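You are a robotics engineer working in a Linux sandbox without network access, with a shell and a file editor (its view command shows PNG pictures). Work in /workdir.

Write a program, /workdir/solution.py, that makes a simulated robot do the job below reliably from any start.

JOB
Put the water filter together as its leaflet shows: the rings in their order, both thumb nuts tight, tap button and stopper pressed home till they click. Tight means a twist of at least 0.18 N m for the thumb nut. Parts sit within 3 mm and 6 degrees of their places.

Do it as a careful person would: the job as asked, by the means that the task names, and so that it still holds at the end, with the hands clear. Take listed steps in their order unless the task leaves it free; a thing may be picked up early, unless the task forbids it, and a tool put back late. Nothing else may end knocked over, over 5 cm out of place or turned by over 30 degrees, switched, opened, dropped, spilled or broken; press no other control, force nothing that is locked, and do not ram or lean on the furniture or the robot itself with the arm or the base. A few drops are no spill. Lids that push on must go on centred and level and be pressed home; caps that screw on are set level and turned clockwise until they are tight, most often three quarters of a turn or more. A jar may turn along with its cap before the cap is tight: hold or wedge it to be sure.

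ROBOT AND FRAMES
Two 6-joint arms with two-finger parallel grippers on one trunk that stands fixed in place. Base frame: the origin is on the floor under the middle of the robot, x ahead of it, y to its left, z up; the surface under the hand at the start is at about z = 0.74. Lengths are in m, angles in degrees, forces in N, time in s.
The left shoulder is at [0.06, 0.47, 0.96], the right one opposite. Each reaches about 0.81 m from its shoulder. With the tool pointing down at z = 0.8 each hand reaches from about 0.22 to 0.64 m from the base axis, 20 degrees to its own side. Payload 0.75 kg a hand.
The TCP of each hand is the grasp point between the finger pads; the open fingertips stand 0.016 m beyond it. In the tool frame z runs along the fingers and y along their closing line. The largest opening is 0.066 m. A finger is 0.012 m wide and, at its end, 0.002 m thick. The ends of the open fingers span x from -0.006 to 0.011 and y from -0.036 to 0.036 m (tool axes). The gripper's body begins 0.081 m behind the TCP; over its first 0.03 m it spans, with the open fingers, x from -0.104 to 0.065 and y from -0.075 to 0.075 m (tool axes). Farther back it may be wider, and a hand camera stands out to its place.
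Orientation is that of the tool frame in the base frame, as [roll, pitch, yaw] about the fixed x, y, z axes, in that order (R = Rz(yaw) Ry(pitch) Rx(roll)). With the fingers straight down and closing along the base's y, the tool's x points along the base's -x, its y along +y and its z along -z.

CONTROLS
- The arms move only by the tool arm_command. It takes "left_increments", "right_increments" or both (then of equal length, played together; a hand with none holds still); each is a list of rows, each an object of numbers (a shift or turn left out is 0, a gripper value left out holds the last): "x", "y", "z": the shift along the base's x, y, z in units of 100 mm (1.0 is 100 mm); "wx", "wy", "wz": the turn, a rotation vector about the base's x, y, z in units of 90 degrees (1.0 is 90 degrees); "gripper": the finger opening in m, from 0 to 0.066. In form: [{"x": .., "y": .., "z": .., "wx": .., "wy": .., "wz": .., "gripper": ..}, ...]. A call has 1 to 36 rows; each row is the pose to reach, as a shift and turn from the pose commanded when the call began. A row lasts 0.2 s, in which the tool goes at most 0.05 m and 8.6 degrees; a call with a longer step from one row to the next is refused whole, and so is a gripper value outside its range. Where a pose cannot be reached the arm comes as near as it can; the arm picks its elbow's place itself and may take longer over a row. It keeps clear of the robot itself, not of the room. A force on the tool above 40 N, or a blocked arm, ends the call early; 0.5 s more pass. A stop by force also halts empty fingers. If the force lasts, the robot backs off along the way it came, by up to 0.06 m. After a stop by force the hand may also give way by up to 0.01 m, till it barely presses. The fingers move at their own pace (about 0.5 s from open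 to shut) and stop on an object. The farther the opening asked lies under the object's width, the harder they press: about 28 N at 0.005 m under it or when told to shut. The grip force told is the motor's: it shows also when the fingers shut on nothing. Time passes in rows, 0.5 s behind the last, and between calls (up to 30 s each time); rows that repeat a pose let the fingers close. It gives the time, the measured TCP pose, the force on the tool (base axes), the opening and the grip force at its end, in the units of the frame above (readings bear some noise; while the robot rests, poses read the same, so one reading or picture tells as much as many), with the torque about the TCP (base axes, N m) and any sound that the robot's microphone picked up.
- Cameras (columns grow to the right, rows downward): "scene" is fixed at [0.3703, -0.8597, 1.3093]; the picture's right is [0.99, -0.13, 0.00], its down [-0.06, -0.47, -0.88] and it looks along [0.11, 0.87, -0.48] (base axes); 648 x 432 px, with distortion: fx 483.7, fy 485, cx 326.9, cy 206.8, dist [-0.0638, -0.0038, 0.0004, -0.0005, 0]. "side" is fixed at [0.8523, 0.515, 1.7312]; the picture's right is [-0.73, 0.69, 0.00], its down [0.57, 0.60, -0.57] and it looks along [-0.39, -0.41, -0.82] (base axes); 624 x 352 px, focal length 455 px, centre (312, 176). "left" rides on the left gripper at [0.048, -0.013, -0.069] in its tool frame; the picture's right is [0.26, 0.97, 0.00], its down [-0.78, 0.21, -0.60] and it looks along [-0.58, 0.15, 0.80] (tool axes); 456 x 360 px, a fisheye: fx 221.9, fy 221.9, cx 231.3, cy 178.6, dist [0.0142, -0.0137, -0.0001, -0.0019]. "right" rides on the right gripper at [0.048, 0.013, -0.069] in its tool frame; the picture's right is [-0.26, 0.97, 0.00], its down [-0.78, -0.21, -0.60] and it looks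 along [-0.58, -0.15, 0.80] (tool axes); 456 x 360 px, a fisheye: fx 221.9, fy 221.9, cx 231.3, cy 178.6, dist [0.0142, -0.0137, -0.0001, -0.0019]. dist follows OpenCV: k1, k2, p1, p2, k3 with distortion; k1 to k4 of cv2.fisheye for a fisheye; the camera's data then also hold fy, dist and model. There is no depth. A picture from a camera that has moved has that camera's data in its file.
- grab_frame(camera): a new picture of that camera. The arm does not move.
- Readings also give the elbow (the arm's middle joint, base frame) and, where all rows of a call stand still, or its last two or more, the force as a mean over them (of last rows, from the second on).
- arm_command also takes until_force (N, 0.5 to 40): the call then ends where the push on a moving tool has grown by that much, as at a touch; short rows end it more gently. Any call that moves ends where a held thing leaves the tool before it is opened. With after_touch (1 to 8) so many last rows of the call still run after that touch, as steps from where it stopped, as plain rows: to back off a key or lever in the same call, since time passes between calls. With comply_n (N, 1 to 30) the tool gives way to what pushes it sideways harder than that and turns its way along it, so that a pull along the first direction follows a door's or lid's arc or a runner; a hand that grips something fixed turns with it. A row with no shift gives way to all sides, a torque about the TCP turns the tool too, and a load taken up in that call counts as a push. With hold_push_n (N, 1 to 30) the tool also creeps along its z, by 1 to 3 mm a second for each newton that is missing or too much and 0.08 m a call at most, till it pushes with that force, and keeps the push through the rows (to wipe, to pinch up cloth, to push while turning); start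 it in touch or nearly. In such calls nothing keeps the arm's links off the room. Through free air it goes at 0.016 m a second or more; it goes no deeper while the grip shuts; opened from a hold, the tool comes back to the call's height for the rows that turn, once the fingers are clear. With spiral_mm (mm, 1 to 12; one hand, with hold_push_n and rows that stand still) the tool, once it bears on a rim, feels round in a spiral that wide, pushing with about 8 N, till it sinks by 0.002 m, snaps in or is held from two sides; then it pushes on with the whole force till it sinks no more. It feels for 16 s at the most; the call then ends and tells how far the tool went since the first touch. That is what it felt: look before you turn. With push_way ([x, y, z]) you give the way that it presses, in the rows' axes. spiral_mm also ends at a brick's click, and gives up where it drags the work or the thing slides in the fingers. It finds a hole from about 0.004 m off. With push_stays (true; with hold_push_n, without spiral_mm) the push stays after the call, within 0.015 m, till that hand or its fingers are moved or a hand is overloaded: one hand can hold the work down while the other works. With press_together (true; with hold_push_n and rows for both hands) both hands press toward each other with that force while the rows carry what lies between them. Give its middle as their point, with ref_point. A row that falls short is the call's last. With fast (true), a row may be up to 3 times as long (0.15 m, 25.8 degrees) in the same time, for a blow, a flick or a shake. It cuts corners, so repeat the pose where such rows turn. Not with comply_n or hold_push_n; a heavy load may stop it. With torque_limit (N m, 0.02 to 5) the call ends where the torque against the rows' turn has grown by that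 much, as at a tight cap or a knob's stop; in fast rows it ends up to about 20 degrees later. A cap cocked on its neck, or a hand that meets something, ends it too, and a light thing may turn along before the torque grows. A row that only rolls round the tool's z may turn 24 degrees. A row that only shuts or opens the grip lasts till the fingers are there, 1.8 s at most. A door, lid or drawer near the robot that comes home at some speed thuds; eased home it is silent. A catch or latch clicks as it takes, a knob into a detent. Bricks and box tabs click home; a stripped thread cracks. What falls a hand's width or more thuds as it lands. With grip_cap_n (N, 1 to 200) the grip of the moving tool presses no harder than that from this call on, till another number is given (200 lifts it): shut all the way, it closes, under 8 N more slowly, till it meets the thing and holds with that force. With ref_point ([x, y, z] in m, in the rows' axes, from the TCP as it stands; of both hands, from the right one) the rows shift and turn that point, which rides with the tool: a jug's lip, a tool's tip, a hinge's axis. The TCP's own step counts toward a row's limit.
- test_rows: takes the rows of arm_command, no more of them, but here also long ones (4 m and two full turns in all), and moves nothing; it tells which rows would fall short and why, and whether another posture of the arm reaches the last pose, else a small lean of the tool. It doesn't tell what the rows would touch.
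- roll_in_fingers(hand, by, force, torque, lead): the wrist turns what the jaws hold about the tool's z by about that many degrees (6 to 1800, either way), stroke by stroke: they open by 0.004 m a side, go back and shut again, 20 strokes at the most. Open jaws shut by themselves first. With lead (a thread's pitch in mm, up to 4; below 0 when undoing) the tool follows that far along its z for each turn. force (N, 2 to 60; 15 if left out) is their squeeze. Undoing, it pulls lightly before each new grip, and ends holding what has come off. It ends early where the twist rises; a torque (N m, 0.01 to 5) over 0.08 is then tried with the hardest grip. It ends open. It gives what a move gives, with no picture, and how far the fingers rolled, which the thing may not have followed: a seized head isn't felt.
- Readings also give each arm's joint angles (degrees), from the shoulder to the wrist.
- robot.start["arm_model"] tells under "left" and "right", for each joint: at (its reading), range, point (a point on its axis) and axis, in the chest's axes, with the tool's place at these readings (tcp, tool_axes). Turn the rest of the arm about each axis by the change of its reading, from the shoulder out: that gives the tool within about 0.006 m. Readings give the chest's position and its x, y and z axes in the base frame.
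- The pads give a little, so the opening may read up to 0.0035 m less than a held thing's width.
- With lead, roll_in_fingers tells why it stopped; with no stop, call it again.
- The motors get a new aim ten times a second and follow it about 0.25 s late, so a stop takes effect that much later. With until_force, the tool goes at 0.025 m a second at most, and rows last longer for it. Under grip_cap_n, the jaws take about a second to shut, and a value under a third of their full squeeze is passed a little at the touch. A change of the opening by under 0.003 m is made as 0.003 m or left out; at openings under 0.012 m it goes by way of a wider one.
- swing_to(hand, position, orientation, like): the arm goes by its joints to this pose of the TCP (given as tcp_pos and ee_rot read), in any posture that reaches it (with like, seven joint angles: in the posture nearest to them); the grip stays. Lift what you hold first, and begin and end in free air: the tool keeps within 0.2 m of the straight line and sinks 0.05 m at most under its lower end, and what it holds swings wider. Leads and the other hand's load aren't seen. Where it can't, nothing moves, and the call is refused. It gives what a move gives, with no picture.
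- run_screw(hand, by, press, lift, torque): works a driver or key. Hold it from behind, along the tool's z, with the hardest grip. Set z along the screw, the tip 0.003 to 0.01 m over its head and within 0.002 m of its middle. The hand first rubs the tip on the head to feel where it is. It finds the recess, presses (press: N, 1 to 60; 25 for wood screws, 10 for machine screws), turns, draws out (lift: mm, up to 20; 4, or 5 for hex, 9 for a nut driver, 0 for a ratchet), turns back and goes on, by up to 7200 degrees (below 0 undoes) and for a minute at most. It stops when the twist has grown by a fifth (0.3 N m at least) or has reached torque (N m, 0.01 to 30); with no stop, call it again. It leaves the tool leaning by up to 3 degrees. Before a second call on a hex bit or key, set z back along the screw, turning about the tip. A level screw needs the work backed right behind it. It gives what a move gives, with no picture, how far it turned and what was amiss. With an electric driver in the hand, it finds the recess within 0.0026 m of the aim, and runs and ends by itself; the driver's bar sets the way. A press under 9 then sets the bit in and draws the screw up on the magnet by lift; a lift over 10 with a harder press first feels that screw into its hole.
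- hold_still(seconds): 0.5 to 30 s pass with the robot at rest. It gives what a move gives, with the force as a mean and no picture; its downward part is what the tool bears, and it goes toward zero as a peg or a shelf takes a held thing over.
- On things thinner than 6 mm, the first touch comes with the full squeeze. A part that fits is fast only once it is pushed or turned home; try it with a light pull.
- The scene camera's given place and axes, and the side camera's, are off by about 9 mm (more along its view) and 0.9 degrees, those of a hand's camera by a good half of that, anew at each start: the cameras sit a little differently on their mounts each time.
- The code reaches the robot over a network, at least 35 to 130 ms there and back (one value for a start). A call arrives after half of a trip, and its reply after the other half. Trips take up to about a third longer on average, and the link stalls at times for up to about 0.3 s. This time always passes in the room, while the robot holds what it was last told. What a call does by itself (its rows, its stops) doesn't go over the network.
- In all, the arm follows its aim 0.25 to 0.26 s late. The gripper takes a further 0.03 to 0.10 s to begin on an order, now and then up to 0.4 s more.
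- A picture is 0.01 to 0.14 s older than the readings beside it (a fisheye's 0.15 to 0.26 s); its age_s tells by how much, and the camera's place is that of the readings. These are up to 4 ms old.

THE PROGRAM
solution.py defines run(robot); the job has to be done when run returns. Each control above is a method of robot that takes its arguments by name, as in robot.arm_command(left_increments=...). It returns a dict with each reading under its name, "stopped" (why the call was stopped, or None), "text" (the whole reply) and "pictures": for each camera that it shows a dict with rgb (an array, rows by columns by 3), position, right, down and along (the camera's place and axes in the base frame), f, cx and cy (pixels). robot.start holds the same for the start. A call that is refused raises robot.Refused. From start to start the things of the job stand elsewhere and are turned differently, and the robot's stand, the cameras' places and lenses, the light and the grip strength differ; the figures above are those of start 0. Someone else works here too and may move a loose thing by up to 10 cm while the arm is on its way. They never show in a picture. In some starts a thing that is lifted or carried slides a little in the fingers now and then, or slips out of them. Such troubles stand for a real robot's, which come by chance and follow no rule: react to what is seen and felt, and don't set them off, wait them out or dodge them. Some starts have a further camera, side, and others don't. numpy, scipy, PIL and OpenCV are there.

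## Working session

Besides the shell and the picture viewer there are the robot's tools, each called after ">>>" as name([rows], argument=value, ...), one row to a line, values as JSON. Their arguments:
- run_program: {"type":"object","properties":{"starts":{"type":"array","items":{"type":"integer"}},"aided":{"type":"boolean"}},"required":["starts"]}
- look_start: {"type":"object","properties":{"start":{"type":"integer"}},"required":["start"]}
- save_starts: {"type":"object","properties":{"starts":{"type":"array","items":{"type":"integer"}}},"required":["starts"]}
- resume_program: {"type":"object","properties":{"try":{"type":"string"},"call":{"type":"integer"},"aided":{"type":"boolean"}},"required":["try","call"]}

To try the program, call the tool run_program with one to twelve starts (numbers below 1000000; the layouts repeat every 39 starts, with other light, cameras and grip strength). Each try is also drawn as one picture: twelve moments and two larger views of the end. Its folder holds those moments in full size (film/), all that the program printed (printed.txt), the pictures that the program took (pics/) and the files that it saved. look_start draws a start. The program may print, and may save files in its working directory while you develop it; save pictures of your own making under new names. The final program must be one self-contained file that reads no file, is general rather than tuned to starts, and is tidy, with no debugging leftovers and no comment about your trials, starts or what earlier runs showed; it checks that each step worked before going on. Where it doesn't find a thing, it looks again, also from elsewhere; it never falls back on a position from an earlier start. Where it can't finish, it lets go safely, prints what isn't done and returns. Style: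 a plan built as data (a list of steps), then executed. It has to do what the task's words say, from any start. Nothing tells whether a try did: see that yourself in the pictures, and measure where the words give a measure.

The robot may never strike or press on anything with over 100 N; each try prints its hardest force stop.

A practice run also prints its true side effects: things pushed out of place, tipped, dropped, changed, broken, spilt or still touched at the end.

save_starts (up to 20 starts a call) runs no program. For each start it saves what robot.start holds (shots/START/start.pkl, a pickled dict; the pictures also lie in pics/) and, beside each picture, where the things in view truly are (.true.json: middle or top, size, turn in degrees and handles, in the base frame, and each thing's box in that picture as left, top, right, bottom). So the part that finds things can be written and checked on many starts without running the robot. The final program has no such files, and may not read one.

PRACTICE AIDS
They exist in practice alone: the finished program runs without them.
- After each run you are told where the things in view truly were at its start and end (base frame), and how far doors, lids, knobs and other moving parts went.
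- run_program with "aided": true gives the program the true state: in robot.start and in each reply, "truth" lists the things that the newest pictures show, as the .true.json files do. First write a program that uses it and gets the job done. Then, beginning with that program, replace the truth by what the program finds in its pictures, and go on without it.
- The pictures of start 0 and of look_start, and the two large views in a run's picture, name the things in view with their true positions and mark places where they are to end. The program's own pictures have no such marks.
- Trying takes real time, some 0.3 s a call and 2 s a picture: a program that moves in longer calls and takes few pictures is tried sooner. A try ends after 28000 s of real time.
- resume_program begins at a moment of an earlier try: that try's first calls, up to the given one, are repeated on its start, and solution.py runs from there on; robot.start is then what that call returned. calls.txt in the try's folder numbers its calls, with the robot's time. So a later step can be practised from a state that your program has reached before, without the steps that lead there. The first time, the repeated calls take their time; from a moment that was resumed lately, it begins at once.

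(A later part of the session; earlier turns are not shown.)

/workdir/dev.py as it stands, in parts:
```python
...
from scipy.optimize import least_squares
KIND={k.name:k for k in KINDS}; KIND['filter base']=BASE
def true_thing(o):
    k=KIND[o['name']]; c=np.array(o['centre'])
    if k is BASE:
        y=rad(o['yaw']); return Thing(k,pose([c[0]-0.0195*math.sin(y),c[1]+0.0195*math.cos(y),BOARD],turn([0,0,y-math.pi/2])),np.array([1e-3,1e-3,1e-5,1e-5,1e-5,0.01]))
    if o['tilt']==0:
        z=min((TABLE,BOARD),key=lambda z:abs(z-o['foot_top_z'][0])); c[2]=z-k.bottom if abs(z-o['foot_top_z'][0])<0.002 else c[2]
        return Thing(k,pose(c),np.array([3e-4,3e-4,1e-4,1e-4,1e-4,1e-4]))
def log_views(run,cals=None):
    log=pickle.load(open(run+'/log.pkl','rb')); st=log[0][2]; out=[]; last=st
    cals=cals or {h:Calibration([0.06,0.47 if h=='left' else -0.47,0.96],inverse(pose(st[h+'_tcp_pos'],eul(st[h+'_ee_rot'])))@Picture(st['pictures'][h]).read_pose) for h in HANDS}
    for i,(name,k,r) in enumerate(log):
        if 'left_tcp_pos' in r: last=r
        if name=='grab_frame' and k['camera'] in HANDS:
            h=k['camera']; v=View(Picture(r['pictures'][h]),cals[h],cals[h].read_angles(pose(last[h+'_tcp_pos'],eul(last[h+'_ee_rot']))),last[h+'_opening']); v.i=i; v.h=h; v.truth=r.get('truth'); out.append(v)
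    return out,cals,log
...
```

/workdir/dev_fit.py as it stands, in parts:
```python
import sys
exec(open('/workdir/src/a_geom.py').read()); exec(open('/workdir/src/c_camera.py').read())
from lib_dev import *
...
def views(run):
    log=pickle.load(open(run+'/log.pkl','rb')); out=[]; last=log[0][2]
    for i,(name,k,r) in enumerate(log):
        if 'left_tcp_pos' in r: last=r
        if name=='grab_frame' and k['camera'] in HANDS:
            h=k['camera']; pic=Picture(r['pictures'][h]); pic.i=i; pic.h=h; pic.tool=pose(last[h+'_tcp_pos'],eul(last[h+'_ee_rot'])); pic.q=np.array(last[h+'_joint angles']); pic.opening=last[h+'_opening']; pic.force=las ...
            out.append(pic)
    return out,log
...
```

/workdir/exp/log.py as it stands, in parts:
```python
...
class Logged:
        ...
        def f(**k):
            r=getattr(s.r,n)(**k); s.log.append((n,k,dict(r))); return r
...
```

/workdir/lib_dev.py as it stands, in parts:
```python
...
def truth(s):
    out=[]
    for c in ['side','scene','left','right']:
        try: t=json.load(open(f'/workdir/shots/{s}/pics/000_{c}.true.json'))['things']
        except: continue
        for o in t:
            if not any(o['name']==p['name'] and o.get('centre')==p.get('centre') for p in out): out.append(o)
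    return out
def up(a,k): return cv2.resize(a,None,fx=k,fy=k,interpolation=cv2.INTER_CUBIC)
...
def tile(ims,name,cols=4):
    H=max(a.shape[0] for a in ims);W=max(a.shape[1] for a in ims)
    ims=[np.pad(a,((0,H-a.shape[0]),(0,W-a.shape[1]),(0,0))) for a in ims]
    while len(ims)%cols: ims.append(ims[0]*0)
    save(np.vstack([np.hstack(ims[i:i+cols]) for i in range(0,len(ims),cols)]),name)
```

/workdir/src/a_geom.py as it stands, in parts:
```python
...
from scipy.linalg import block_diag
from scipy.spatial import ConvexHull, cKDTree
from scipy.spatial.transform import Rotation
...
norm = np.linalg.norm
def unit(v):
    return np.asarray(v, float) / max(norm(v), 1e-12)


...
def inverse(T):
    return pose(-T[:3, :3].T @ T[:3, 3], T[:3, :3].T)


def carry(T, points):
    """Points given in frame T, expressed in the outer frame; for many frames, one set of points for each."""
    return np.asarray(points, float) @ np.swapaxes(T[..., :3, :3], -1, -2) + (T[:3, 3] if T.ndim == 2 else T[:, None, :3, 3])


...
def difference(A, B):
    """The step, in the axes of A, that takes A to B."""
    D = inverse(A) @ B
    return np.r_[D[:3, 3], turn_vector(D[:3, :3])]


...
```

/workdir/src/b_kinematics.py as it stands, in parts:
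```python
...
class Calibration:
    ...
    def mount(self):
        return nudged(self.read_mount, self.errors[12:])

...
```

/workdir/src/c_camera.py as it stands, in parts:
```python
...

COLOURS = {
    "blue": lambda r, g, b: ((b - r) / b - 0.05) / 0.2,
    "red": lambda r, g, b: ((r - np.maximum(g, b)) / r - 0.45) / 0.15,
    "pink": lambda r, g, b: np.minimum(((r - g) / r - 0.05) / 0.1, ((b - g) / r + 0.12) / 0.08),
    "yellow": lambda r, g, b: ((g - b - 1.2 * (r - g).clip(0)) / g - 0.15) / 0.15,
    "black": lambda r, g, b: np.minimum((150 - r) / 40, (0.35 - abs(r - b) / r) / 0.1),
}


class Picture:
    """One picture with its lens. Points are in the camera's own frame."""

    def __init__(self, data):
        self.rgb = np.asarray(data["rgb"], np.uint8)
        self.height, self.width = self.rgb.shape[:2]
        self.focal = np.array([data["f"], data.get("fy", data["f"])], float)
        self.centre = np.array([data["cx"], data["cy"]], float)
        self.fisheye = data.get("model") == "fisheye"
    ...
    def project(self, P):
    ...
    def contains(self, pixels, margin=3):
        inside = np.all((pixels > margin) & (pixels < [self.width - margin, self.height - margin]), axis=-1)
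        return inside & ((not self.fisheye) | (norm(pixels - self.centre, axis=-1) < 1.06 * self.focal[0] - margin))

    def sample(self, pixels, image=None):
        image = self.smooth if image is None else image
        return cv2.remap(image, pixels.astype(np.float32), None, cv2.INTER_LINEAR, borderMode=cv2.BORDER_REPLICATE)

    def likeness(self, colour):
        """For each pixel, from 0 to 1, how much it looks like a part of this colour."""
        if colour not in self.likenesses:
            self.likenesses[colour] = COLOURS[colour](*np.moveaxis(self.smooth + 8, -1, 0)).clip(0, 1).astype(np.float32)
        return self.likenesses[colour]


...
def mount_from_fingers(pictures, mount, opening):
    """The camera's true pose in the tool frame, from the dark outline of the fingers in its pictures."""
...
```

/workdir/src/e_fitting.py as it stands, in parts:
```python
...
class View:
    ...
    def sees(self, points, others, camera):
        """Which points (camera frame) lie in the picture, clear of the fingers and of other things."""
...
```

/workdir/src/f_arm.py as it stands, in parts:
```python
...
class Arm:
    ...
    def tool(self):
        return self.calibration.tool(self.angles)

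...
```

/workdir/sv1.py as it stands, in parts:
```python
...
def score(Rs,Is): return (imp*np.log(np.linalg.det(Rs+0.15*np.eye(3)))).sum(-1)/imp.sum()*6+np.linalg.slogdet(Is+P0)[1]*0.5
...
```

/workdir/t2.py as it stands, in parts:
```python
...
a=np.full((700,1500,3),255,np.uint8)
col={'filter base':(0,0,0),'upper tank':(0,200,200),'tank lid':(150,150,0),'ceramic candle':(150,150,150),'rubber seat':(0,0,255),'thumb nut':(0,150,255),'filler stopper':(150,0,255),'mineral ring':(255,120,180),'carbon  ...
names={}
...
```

View /workdir/v/a.png

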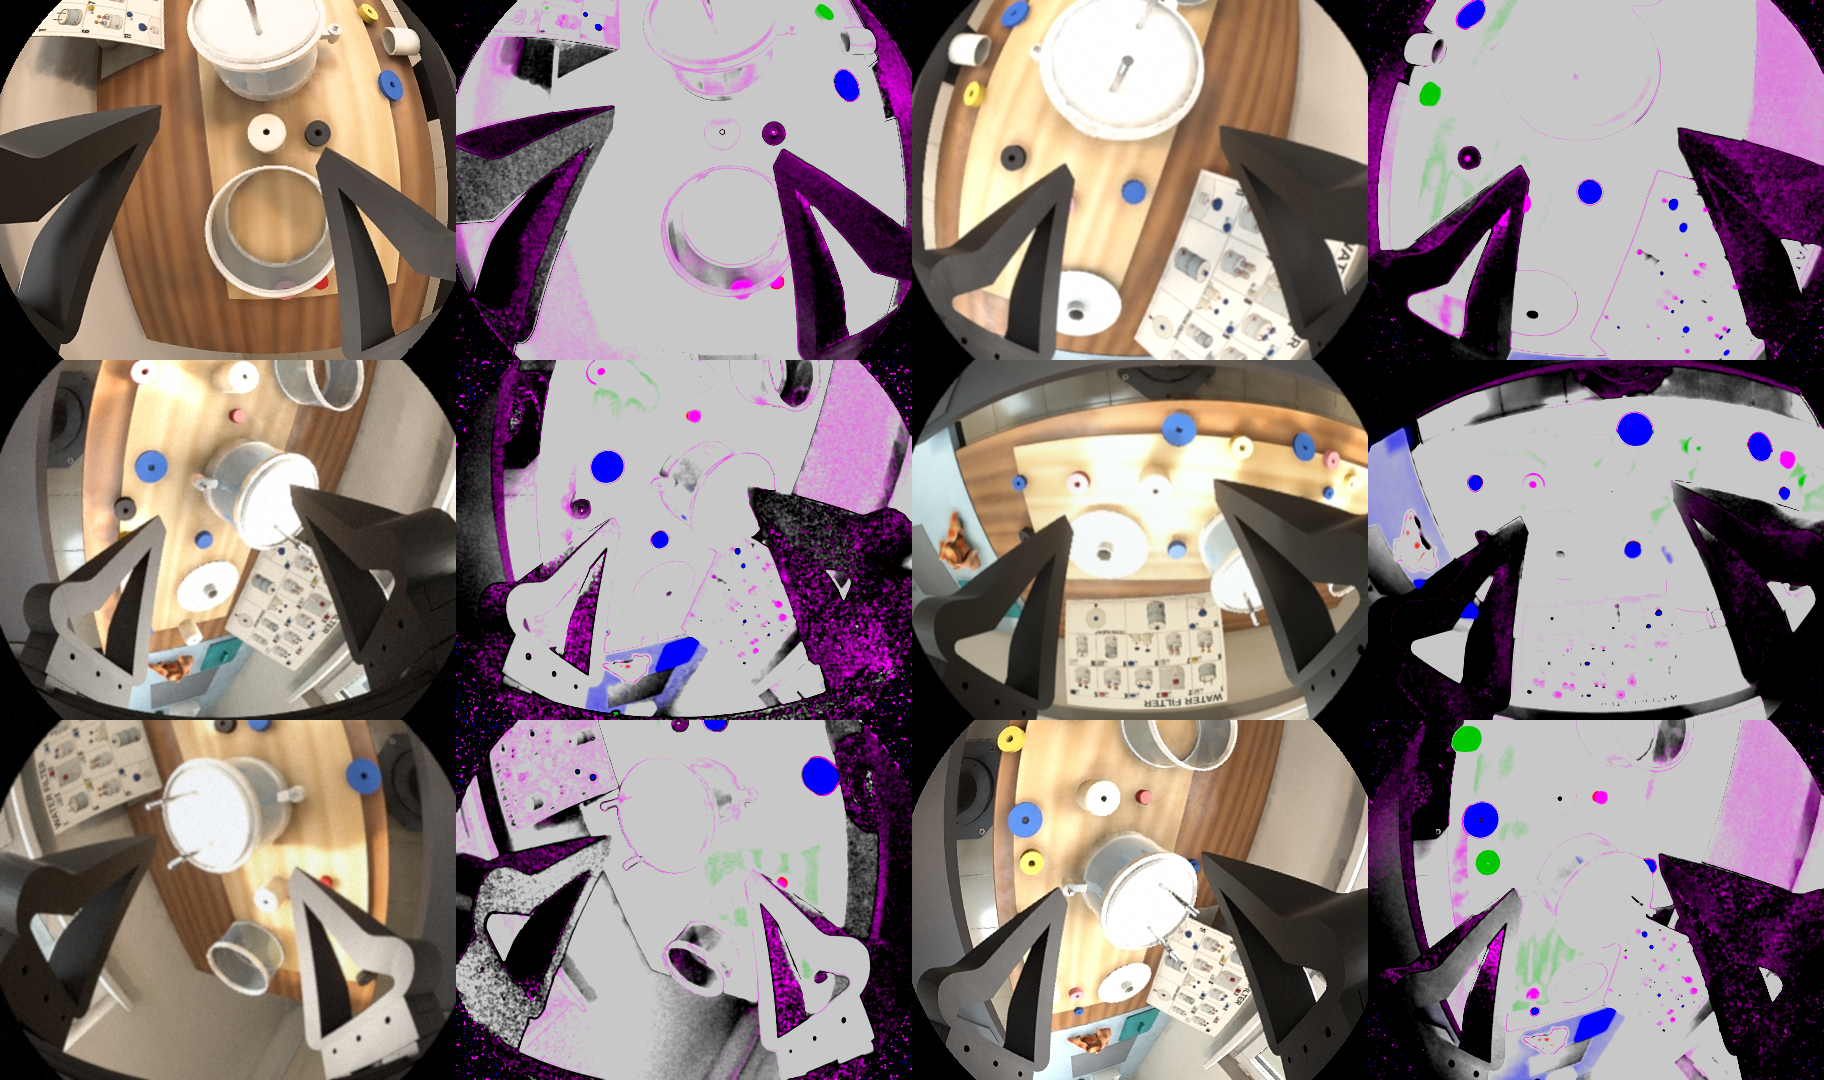

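```bash
cd /workdir
python - <<'E'
import re
s=open('src/c_camera.py').read()
a=s.index('COLOURS = {'); b=s.index('class Picture')
s=s[:a]+'''COLOURS = {
    "blue": lambda r, g, b: ((b - r) / b - 0.05) / 0.2,
    "red": lambda r, g, b: np.minimum(((r - g) / r - 0.08) / 0.1, ((b - g) / r + 0.12) / 0.08),
    "yellow": lambda r, g, b: ((g - b - 1.2 * (r - g).clip(0)) / g - 0.15) / 0.15,
    "black": lambda r, g, b: np.minimum((150 - r) / 40, (0.35 - abs(r - b) / r) / 0.1),
    "white": lambda r, g, b: np.minimum((b - 80) / 40, (0.3 - abs(r - b) / r) / 0.15),
}


'''+s[b:]
open('src/c_camera.py','w').write(s)
s=open('src/d_shapes.py').read()
s=s.replace('"pink"','"red"')
open('src/d_shapes.py','w').write(s)
E
cat > src/i_survey.py <<'E'
# ---------------------------------------------------------------- finding things

WORK_AREA = np.array([[0.16, -0.68], [0.78, 0.68]])
PART_HEIGHT = 0.759


def on_level(camera, rays, height):
    """Where rays (camera frame) meet a level plane, and how far away."""
    ways = np.einsum("...ij,...j->...i", camera[..., :3, :3], rays)
    distance = (camera[..., 2, 3] - height) / np.maximum(-ways[..., 2], 1e-3)
    return camera[..., :2, 3] + distance[..., None] * ways[..., :2], distance


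def colour_spots(view):
    """The colour and the ray of each patch that could be a small part."""
    camera, spots = view.camera(), []
    for number, colour in enumerate(("blue", "red", "yellow", "black")):
        mask = (view.picture.likeness(colour) > 0.5).astype(np.uint8)
        for contour in cv2.findContours(mask, cv2.RETR_LIST, cv2.CHAIN_APPROX_NONE)[0]:
            if 20 < len(contour) < 200 and cv2.contourArea(contour, True) < -0.055 * len(contour) ** 2:
                rays = view.picture.rays(contour)
                ray = unit(rays.mean(0))
                place, distance = on_level(camera, ray, PART_HEIGHT)
                if (0.009 < norm(rays - ray, axis=1).mean() * distance < 0.034 and distance < 0.55
                        and np.all((place > WORK_AREA[0]) & (place < WORK_AREA[1])) and view.sees(rays, (), camera).all()):
                    spots.append((number, ray))
    return spots


def calibrate_roughly(views):
    """Finds the joint offsets at which the colour spots of different views fall together on the table."""
    arms = list({id(view.calibration): view.calibration for view in views}.values())
    spots = [(number, colour, ray) for number, view in enumerate(views) for colour, ray in colour_spots(view)]
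    number, colour, rays = (np.array(column) for column in zip(*spots))
    owner = np.array([arms.index(views[each].calibration) for each in number])
    angles = np.array([views[each].angles for each in number])
    first, second = np.nonzero((number[:, None] < number) & (colour[:, None] == colour))

    def scatter(offsets, width, pairs):
        places = np.zeros((len(rays), 2))
        for index, (arm, offset) in enumerate(zip(arms, offsets.reshape(-1, 6))):
            own = owner == index
            places[own] = on_level(arm.tool(angles[own] + offset * arm.spread[:6]) @ arm.mount(), rays[own], PART_HEIGHT)[0]
        gaps = ((places[first[pairs]] - places[second[pairs]]) ** 2).sum(1)
        return 0.25 * offsets @ offsets - np.exp(-0.5 * gaps / width ** 2).sum()

    offsets = np.zeros((len(arms), 6))
    for index in range(len(arms)):
        pairs = (owner[first] == index) & (owner[second] == index)
        trials = np.tile(offsets, (7 ** 3, 1, 1))
        trials[:, index, 3:] = 0.8 * (np.indices((7, 7, 7)).reshape(3, -1).T - 3)
        offsets = min(trials, key=lambda trial: scatter(trial.ravel(), 0.015, pairs))
    for width in (0.012, 0.006):
        offsets = minimize(scatter, offsets.ravel(), (width, slice(None)), tol=0.05).x
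    for arm, offset in zip(arms, offsets.reshape(-1, 6)):
        arm.errors[:6] += offset * arm.spread[:6]
E
sed -i 's/^from scipy.spatial import ConvexHull, cKDTree/from scipy.optimize import minimize\nfrom scipy.spatial import ConvexHull, cKDTree/' src/a_geom.py
cat >> dev.py <<'E'
import time
def survey_views(run):
    V,cals,log=log_views(run)
    for h,c in cals.items():
        vs=[v for v in V if v.h==h]; M=mount_from_fingers([v.picture for v in vs],c.read_mount,vs[0].opening)
        c.expected[12:]=c.errors[12:]=difference(c.read_mount,M)
    return V,cals,log
def ortho(V,z,f,cell=0.002):
    xs=np.arange(0.78,0.16,-cell); ys=np.arange(0.68,-0.68,-cell); G=np.stack([*np.meshgrid(xs,ys,indexing='ij'),np.full((len(xs),len(ys)),z)],-1); S=0;W=1e-6
    for v in V:
        C=v.camera(); P=carry(inverse(C),G.reshape(-1,3)); d=norm(P,axis=1); ok=d<0.6; ok[ok]=v.sees(P[ok],[],C); w=(ok*((C[2,3]-z)/d**2)**2).reshape(G.shape[:2])[...,None]
        S=S+w*v.picture.sample(v.picture.project(P).reshape(*G.shape[:2],2),f(v.picture)).reshape(*G.shape[:2],-1); W=W+w
    return S/W
E
cat > t3.py <<'E'
from dev import *
ims=[]
for s in sys.argv[1:]:
    t0=time.time(); V,cals,log=survey_views(f'runs/030_start{s}'); t1=time.time(); print(s,[len(colour_spots(v)) for v in V]); calibrate_roughly(V); t2=time.time()
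    print(s,[np.degrees(c.errors[:6]) for c in cals.values()],t1-t0,t2-t1)
    ims.append(ortho(V,0.757,lambda p:p.smooth).astype(np.uint8))
tile(ims,'a',3)
E
OMP_NUM_THREADS=1 python t3.py 24 20 32 6 28 13 17 35 10 22 26 11
```

```text
24 [0, 1, 3, 4, 4, 3, 2, 2, 4, 3, 1, 0, 4, 4, 5, 6, 5, 4, 6, 6, 4, 7, 4, 5]
24 [array([-0.72,  0.36, -0.17,  1.98,  0.7 , -0.39]), array([ 0.35,  0.49, -0.33, -1.32,  1.27, -1.25])] 0.2333838939666748 0.6233367919921875
20 [1, 2, 1, 4, 3, 3, 1, 2, 2, 2, 1, 1, 2, 2, 2, 5, 3, 4, 4, 4, 4, 5, 3, 1]
20 [array([-0.02,  0.37, -0.3 , -1.86, -0.18, -0.36]), array([ 0.3 ,  0.72,  0.03, -1.76, -0.69, -0.85])] 0.26897716522216797 0.6423285007476807
32 [2, 2, 3, 3, 4, 2, 3, 3, 5, 3, 3, 1, 2, 2, 1, 3, 2, 3, 5, 3, 5, 2, 3, 3]
32 [array([ 2.05, -0.29, -0.3 , -3.6 , -0.12,  4.93]), array([ 0.16,  0.15, -0.71, -0.44, -2.14, -0.79])] 0.20090484619140625 0.5806009769439697
6 [3, 4, 3, 2, 7, 4, 2, 5, 4, 2, 4, 2, 3, 4, 3, 4, 4, 5, 7, 5, 6, 7, 6, 2]
6 [array([ 0.99, -0.4 ,  0.27, -1.81,  0.57,  0.18]), array([ 0.57,  0.35,  0.02, -1.55, -1.62,  0.96])] 0.19000601768493652 0.6273338794708252
28 [3, 5, 3, 5, 4, 4, 7, 5, 7, 2, 5, 1, 4, 4, 6, 8, 3, 4, 7, 7, 5, 5, 6, 2]
28 [array([ 0.5 ,  0.28, -0.11, -3.75, -1.36, -1.96]), array([-0.25,  0.8 ,  0.28, -1.86,  1.87, -1.54])] 0.1579148769378662 0.6035888195037842
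13 [5, 5, 5, 4, 4, 1, 7, 5, 5, 1, 4, 4, 3, 3, 3, 2, 6, 2, 7, 7, 5, 4, 5, 0]
13 [array([-0.54,  0.95, -0.34,  1.05, -0.6 ,  2.13]), array([ 1.45,  1.56, -0.43, -4.23,  0.23, -1.07])] 0.17773151397705078 0.6182713508605957
17 [2, 1, 1, 1, 2, 1, 4, 3, 2, 1, 2, 1, 5, 5, 3, 5, 2, 3, 6, 8, 6, 5, 4, 2]
17 [array([-2.83,  0.41, -0.96,  5.35, -2.98,  1.56]), array([-0.92,  0.56,  0.04,  2.12, -0.02, -0.19])] 0.1861882209777832 0.6898033618927002
35 [2, 3, 2, 2, 2, 5, 4, 3, 4, 2, 3, 1, 3, 4, 2, 6, 4, 3, 8, 4, 5, 1, 4, 1]
35 [array([ 0.15, -0.26, -0.04, -1.62, -1.52, -3.46]), array([ 0.59, -0.1 ,  0.07, -3.3 , -0.16,  0.98])] 0.19277644157409668 0.6154165267944336
10 [6, 5, 4, 4, 5, 2, 8, 7, 6, 2, 4, 3, 5, 4, 3, 4, 3, 1, 6, 5, 5, 4, 3, 1]
10 [array([ 0.41,  0.7 , -0.52,  0.  ,  2.26, -1.77]), array([ 0.03,  0.15,  0.31,  2.76, -2.62, -0.34])] 0.21171116828918457 0.711939811706543
22 [2, 2, 5, 6, 5, 3, 1, 3, 4, 4, 4, 1, 2, 3, 3, 5, 2, 4, 4, 3, 4, 3, 4, 2]
22 [array([-0.43, -0.04,  0.72,  0.55,  0.57,  0.32]), array([ 0.78,  0.94,  0.21, -1.  , -0.76, -1.47])] 0.22579336166381836 0.6517913341522217
26 [3, 3, 5, 6, 3, 2, 7, 7, 6, 1, 5, 3, 4, 3, 4, 7, 3, 2, 5, 5, 6, 5, 5, 2]
26 [array([-0.73,  0.81, -0.16,  1.87, -0.67, -4.67]), array([-0.28,  0.39,  0.05,  0.62, -0.6 , -2.35])] 0.18590664863586426 0.7378263473510742
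11 [1, 3, 3, 4, 3, 2, 3, 2, 4, 3, 2, 1, 3, 1, 3, 1, 5, 3, 3, 4, 2, 6, 4, 1]
11 [array([ 0.72, -0.24, -0.29, -3.25,  1.18,  6.16]), array([-0.79,  0.05,  0.47,  0.87,  1.8 , -2.28])] 0.19648265838623047 0.592294454574585
```

View /workdir/v/a.png

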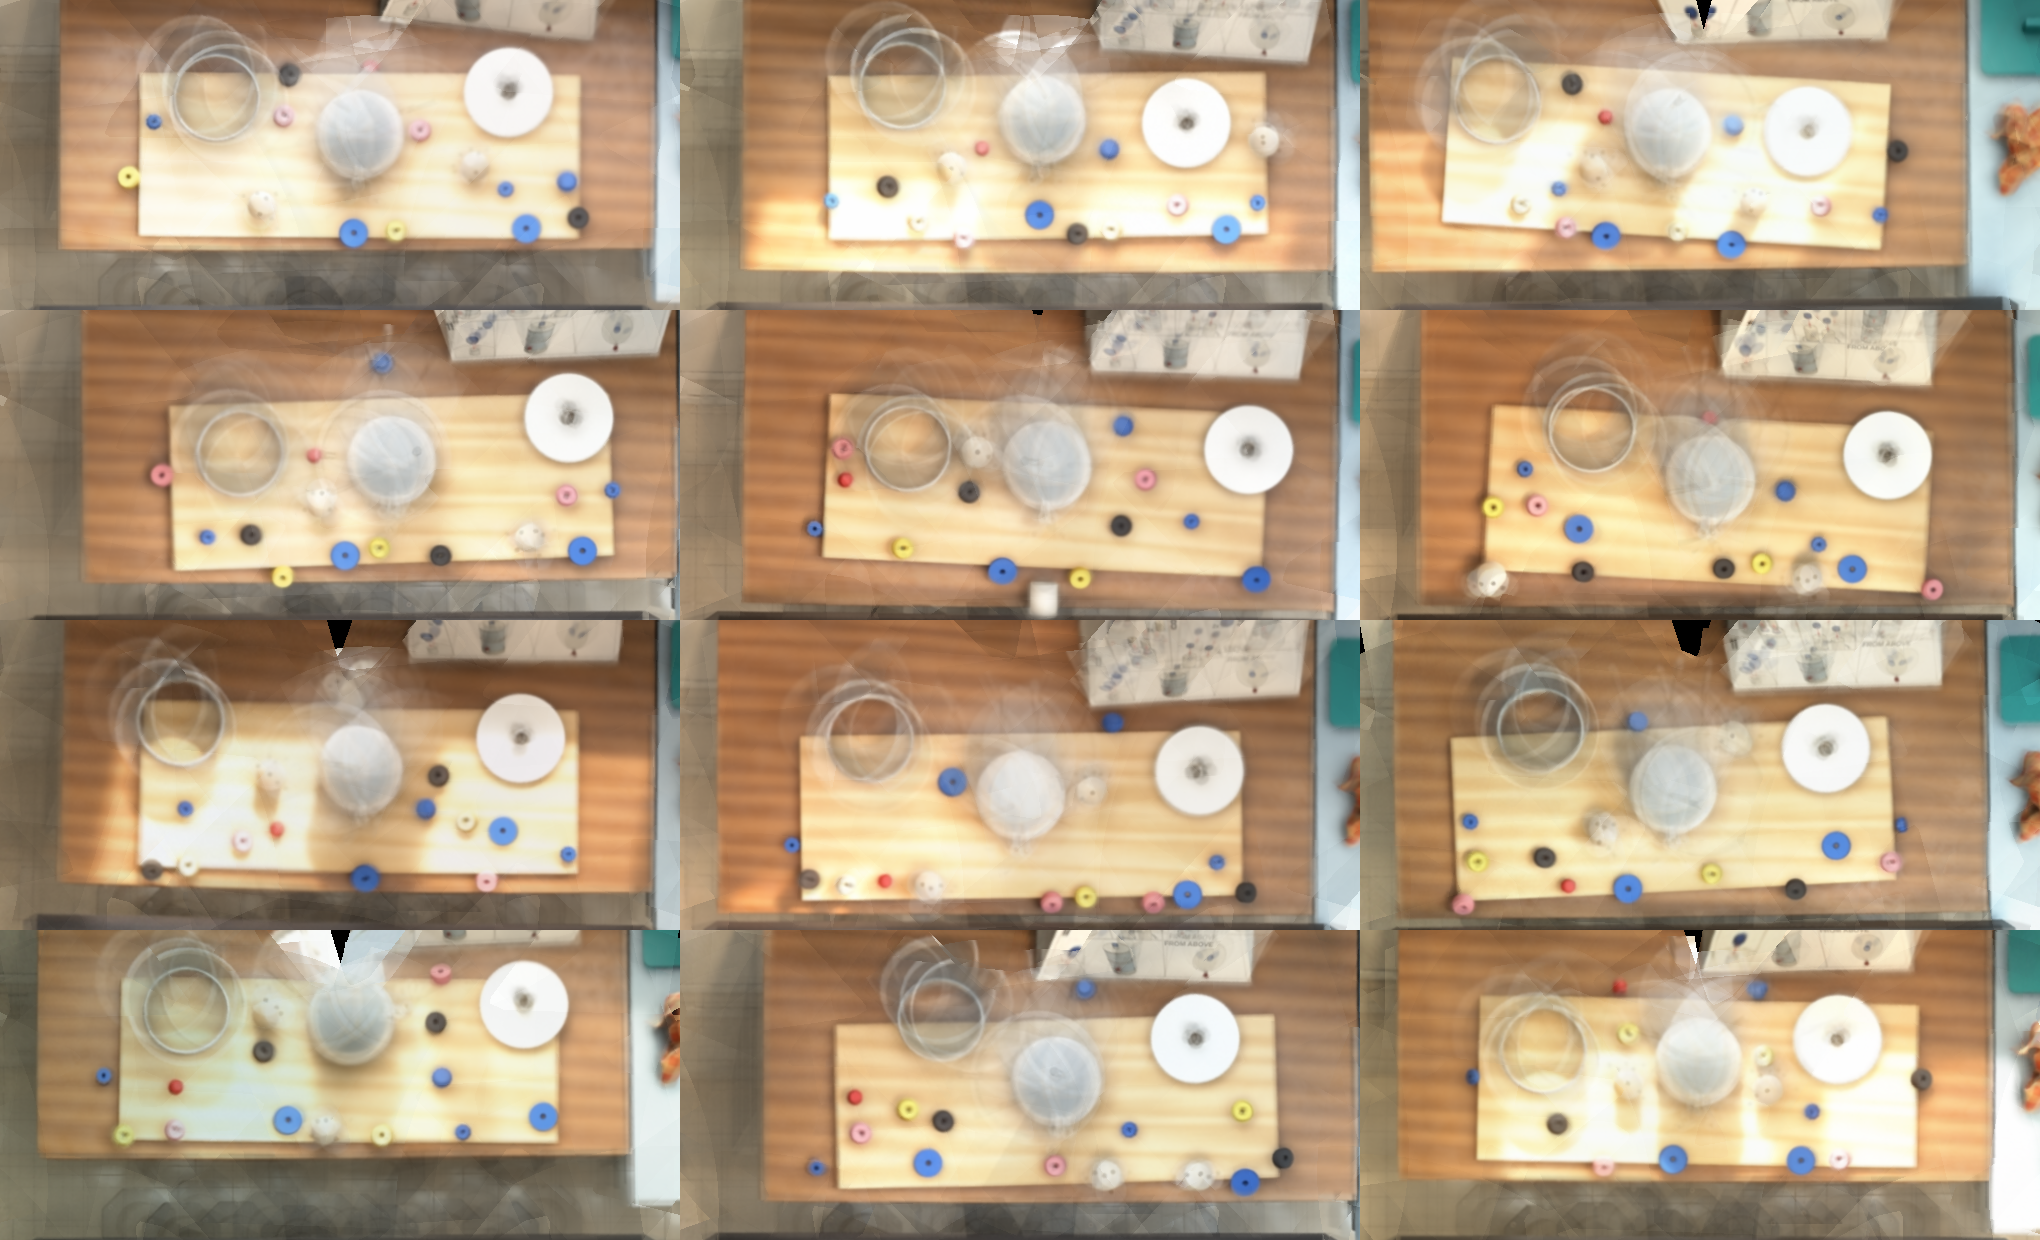

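```bash
cd /workdir && cat >> src/i_survey.py <<'E'


class Overhead:
    """Many views laid over each other on level planes, as maps of the work area."""

    CELL = 0.002

    def __init__(self, views, others=()):
        self.views, self.masks = views, []
        self.cells = np.stack(np.meshgrid(*(np.arange(*span, self.CELL) for span in WORK_AREA.T), indexing="ij"), -1)
        for view in views:
            camera, picture = view.camera(), view.picture
            pixels = np.stack(np.meshgrid(np.arange(1.5, picture.width, 4), np.arange(1.5, picture.height, 4)), -1)
            rays = picture.rays(pixels)
            clear = view.sees(rays * on_level(camera, rays, PART_HEIGHT)[1][:, None].clip(0, 1), others, camera)
            self.masks.append(cv2.erode(clear.reshape(pixels.shape[:2]).astype(np.float32), None))

    def mean(self, height, measure):
        """The mean over the views of measure(picture, pixels) at a height, and how well each cell is seen."""
        points = np.dstack([self.cells, np.full(self.cells.shape[:2], height)]).astype(np.float32)
        total = weights = 0.0
        for view, mask in zip(self.views, self.masks):
            camera = view.camera()
            local = (points - camera[:3, 3].astype(np.float32)) @ camera[:3, :3].astype(np.float32)
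            pixels = view.picture.project(local)
            sharpness = (0.33 * max(camera[2, 3] - height, 0) / (local ** 2).sum(-1)) ** 2
            weight = view.picture.sample((pixels - 1.5) / 4, mask) * sharpness.clip(0, 2) * (sharpness > 0.04)
            total, weights = total + weight * measure(view.picture, pixels), weights + weight
        return total / (weights + 0.15), weights

    def band(self, inner, outer):
        """A ring-shaped filter that sums to 1, and the direction of each of its cells as a complex number."""
        reach = int(outer / self.CELL) + 2
        offsets = self.CELL * np.arange(-reach, reach + 1)
        offsets = offsets[:, None] + 1j * offsets
        ring = (np.minimum(abs(offsets) - inner, outer - abs(offsets)) / self.CELL + 0.5).clip(0, 1)
        return ring / ring.sum(), np.exp(1j * np.angle(offsets))

    def edges(self, height):
        """Strength of the edges, with twice their direction as the phase."""
        def measure(picture, pixels):
            down, right = np.gradient(picture.sample(pixels), axis=(0, 1))
            tensor = ((down + 1j * right) ** 2).mean(-1)
            return tensor / (abs(tensor) + 6.0 ** 2)
        return self.mean(height, measure)[0]

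    def circles(self, edges, radius, slack):
        """For each cell, how well the edges follow a circle round it."""
        ring, direction = self.band(radius - slack, radius + slack)
        return fftconvolve(edges, ring / direction ** 2, "same").real

    def patches(self, colour, height, radius):
        """For each cell, how much more of a colour there is in a disc than around it."""
        likeness = self.mean(height, lambda picture, pixels: picture.sample(pixels, picture.likeness(colour)))[0]
        inside, around = (fftconvolve(likeness, self.band(*span)[0], "same") for span in ((-1, 0.75 * radius), (0.033, 0.04)))
        return inside - around

    def peaks(self, score, least, apart=0.025):
        """The places of the score's peaks, the highest first."""
        top = (score == cv2.dilate(score, np.ones((2 * int(apart / self.CELL / 1.4) + 1,) * 2))) & (score > least)
        return self.cells[top][np.argsort(-score[top])]
E
sed -i 's/^from scipy.spatial import ConvexHull, cKDTree/from scipy.signal import fftconvolve\nfrom scipy.spatial import ConvexHull, cKDTree/' src/a_geom.py
cat >> dev.py <<'E'
def cached(s,run='030'):
    V,cals,log=survey_views(glob.glob(f'runs/{run}_start{s}')[0]); calibrate_roughly(V); return V,cals,log
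def heat(m,top): a=(m[::-1,::-1]/top*255).clip(0,255).astype(np.uint8); return np.dstack([a]*3)
E
cat > t3.py <<'E'
from dev import *
ims=[]
for s in sys.argv[1:]:
    V,cals,log=cached(s); t0=time.time(); O=Overhead(V); t1=time.time(); T=truth(int(s)%39); out=[]
    for name,z,r,sl in (('filter base',0.887,0.087,0.003),('upper tank',0.856,0.084,0.004),('tank lid',0.763,0.088,0.003),('ceramic candle',0.812,0.0266,0.002)):
        m=O.circles(O.edges(z),r,sl); ims.append(cv2.resize(heat(m,0.6),None,fx=.7,fy=.7)); P=O.peaks(m,0.02,0.05)[:4]
        tr=np.array([(true_thing(o).place[:2] if name=='filter base' else o['centre'][:2]) for o in T if o['name']==name])
        idx=np.rint((P-WORK_AREA[0])/0.002).astype(int)
        out.append(name[-6:]+' '+' '.join(f'{m[tuple(i)]:.2f}'+('*' if norm(tr-p,axis=1).min()<0.02 else '') for p,i in zip(P,idx)))
    print(s,' | '.join(out),f'{t1-t0:.1f} {time.time()-t1:.1f}')
tile(ims[:24],'a',4)
E
export OMP_NUM_THREADS=1; python t3.py 24 20 32 17 28 13 6 35 10 22 26 11
```

```text
24 r base 0.51* 0.25 0.11 0.11 | r tank 0.72* 0.26 0.15 0.11 | nk lid 0.75* 0.49 0.26 0.19 | candle 0.38* 0.37* 0.19 0.16 0.2 3.3
20 r base 0.51* 0.26 0.13 0.13 | r tank 0.72* 0.25 0.13 0.13 | nk lid 0.75* 0.47 0.28 0.17 | candle 0.70* 0.48* 0.28 0.24 0.2 3.1
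32 r base 0.52* 0.33 0.14 0.13 | r tank 0.60* 0.25 0.14 0.13 | nk lid 0.53* 0.49 0.25 0.20 | candle 0.65* 0.31 0.27 0.27* 0.3 3.2
17 r base 0.46* 0.34 0.12 0.11 | r tank 0.68* 0.25 0.11 0.10 | nk lid 0.75* 0.46 0.28 0.23 | candle 0.34* 0.34* 0.23 0.21 0.2 3.2
28 r base 0.53* 0.27 0.14 0.13 | r tank 0.74* 0.33 0.12 0.12 | nk lid 0.83* 0.53 0.29 0.22 | candle 0.64* 0.30* 0.28 0.20 0.3 3.1
13 r base 0.50* 0.27 0.13 0.13 | r tank 0.69* 0.39 0.13 0.13 | nk lid 0.79* 0.49 0.32 0.20 | candle 0.75* 0.43* 0.23 0.21 0.3 3.2
6 r base 0.60* 0.28 0.13 0.12 | r tank 0.64* 0.27 0.13 0.12 | nk lid 0.83* 0.50 0.29 0.20 | candle 0.62* 0.60* 0.27 0.27 0.3 3.0
35 r base 0.52* 0.33 0.14 0.13 | r tank 0.68* 0.25 0.14 0.14 | nk lid 0.83* 0.54 0.32 0.18 | candle 0.72* 0.65* 0.25 0.25 0.2 3.5
10 r base 0.55* 0.26 0.15 0.13 | r tank 0.70* 0.30 0.16 0.14 | nk lid 0.79* 0.38 0.32 0.21 | candle 0.68* 0.64* 0.27 0.23 0.3 3.1
22 r base 0.40* 0.22 0.15 0.12 | r tank 0.68* 0.30 0.12 0.12 | nk lid 0.68* 0.43 0.21 0.20 | candle 0.55* 0.53* 0.21 0.17 0.2 3.0
26 r base 0.52* 0.22 0.13 0.12 | r tank 0.52* 0.31 0.14 0.11 | nk lid 0.78* 0.33 0.29 0.19 | candle 0.71* 0.70* 0.26 0.24 0.2 3.0
11 r base 0.52* 0.31 0.13 0.12 | r tank 0.58* 0.25 0.13 0.10 | nk lid 0.71* 0.47 0.28 0.20 | candle 0.57* 0.46* 0.24 0.21 0.3 3.1
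```

View /workdir/v/a.png

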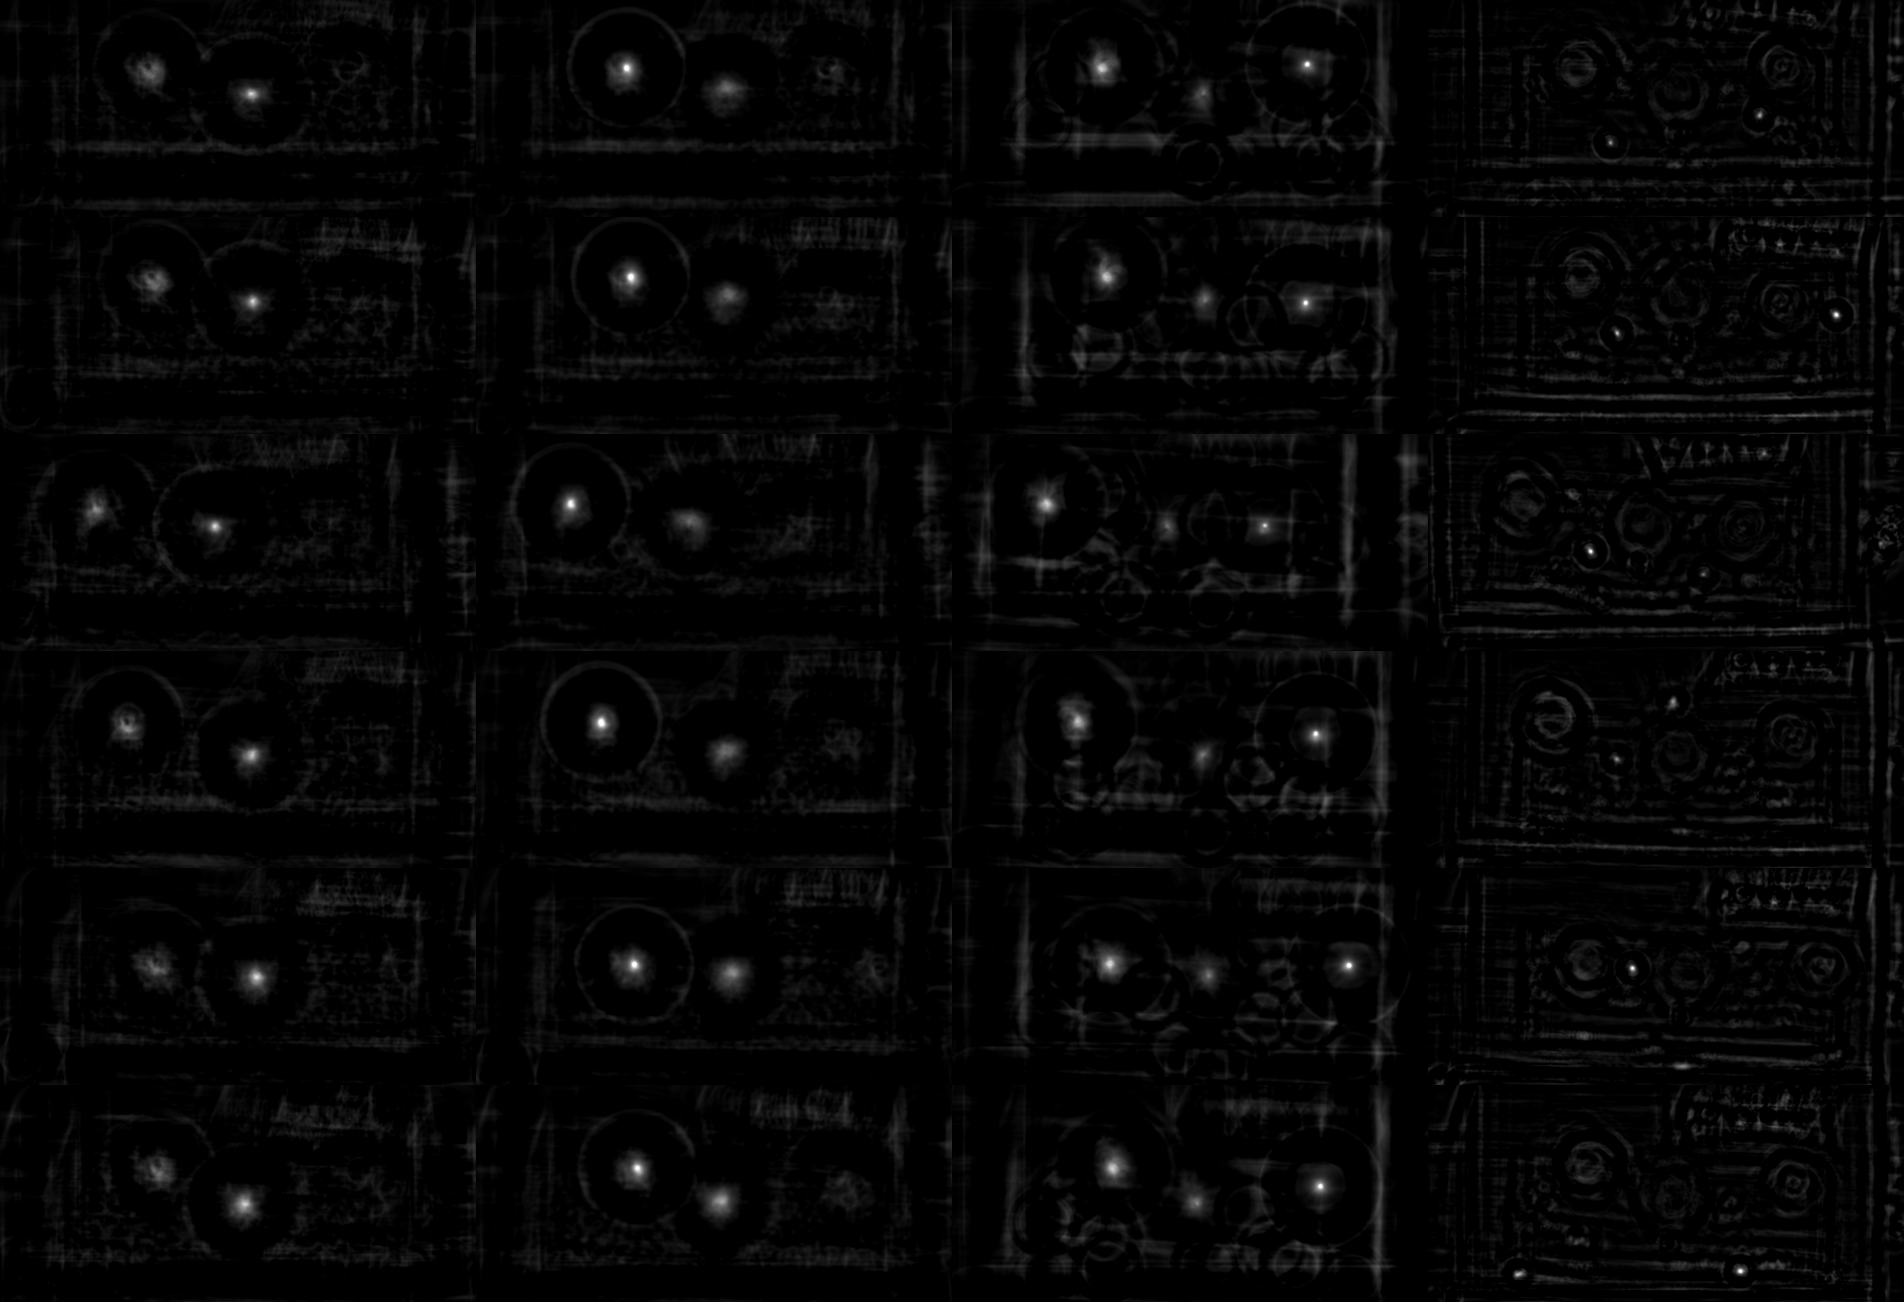

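```bash
cd /workdir && cat > t3.py <<'E'
from dev import *
ims=[]
for s,ps in (('28',[(0.21,-0.05)]),('6',[(0.675,-0.08)]),('11',[(0.665,-0.13)]),('35',[(0.6,-0.19)]),('10',[(0.55,0.0),(0.37,-0.47)]),('26',[(0.3,0.4)])):
    V,cals,log=cached(s)
    for o in truth(int(s)):
        if o['tilt']>30 or o['name']=='filler stopper':
            print(s,o); c=np.array(o['centre']); L=[]
            for v in V:
                C=v.camera(); P=carry(inverse(C),c[None])
                if v.sees(P,[true_thing(b) for b in truth(int(s)) if b['name']=='filter base'],C)[0] and v.picture.contains(v.picture.project(P),15)[0]: L.append((norm(P),v,v.picture.project(P)[0]))
            L.sort(key=lambda x:x[0])
            for d,v,u in (L*6)[:6]: ims.append(up(cv2.getRectSubPix(v.picture.rgb,(60,60),tuple(map(float,u))),2.6))
tile(ims,'a',12)
E
export OMP_NUM_THREADS=1; python t3.py
```

```text
28 {'name': 'ceramic candle', 'centre': [0.208, -0.042, 0.767], 'size': [0.054, 0.054, 0.062], 'yaw': -90.0, 'tilt': 90, 'foot_top_z': [0.74, 0.794], 'box': [364, 143, 387, 165]}
28 {'name': 'filler stopper', 'centre': [0.554, -0.198, 0.764], 'size': [0.04, 0.04, 0.025], 'yaw': -92.0, 'tilt': 0, 'foot_top_z': [0.752, 0.777], 'box': [255, 162, 268, 174]}
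6 {'name': 'filler stopper', 'centre': [0.675, -0.084, 0.752], 'size': [0.04, 0.04, 0.025], 'yaw': -160.0, 'tilt': 180, 'foot_top_z': [0.74, 0.765], 'box': [290, 285, 309, 304]}
11 {'name': 'mineral ring', 'centre': [0.316, 0.198, 0.759], 'size': [0.04, 0.04, 0.018], 'yaw': -117.0, 'tilt': 37, 'foot_top_z': [0.735, 0.783], 'box': [323, 115, 336, 125]}
11 {'name': 'thumb nut', 'centre': [0.49, 0.459, 0.753], 'size': [0.03, 0.03, 0.016], 'yaw': -49.0, 'tilt': 53, 'foot_top_z': [0.733, 0.774]}
11 {'name': 'filler stopper', 'centre': [0.667, -0.11, 0.757], 'size': [0.04, 0.04, 0.025], 'yaw': -45.0, 'tilt': 51, 'foot_top_z': [0.727, 0.786], 'box': [356, 226, 372, 242]}
35 {'name': 'carbon ring', 'centre': [0.234, -0.447, 0.758], 'size': [0.04, 0.04, 0.018], 'yaw': -168.0, 'tilt': 32, 'foot_top_z': [0.738, 0.779], 'box': [333, 283, 346, 296]}
35 {'name': 'filler stopper', 'centre': [0.569, -0.18, 0.757], 'size': [0.04, 0.04, 0.025], 'yaw': 40.0, 'tilt': 33, 'foot_top_z': [0.731, 0.783], 'box': [367, 192, 378, 202]}
10 {'name': 'mineral ring', 'centre': [0.218, 0.473, 0.759], 'size': [0.04, 0.04, 0.018], 'yaw': 119.0, 'tilt': 36, 'foot_top_z': [0.735, 0.783], 'box': [313, 60, 323, 70]}
10 {'name': 'thumb nut', 'centre': [0.366, -0.408, 0.754], 'size': [0.03, 0.03, 0.016], 'yaw': 11.0, 'tilt': 90, 'foot_top_z': [0.734, 0.773], 'box': [227, 256, 239, 266]}
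10 {'name': 'filler stopper', 'centre': [0.581, 0.122, 0.753], 'size': [0.04, 0.04, 0.025], 'yaw': -63.0, 'tilt': 4, 'foot_top_z': [0.739, 0.768], 'box': [366, 145, 379, 156]}
26 {'name': 'thumb nut', 'centre': [0.303, 0.407, 0.748], 'size': [0.03, 0.03, 0.016], 'yaw': -29.0, 'tilt': 180, 'foot_top_z': [0.74, 0.756], 'box': [279, 305, 290, 317]}
26 {'name': 'filler stopper', 'centre': [0.666, -0.13, 0.752], 'size': [0.04, 0.04, 0.025], 'yaw': 159.0, 'tilt': 180, 'foot_top_z': [0.74, 0.765], 'box': [262, 124, 273, 134]}
```

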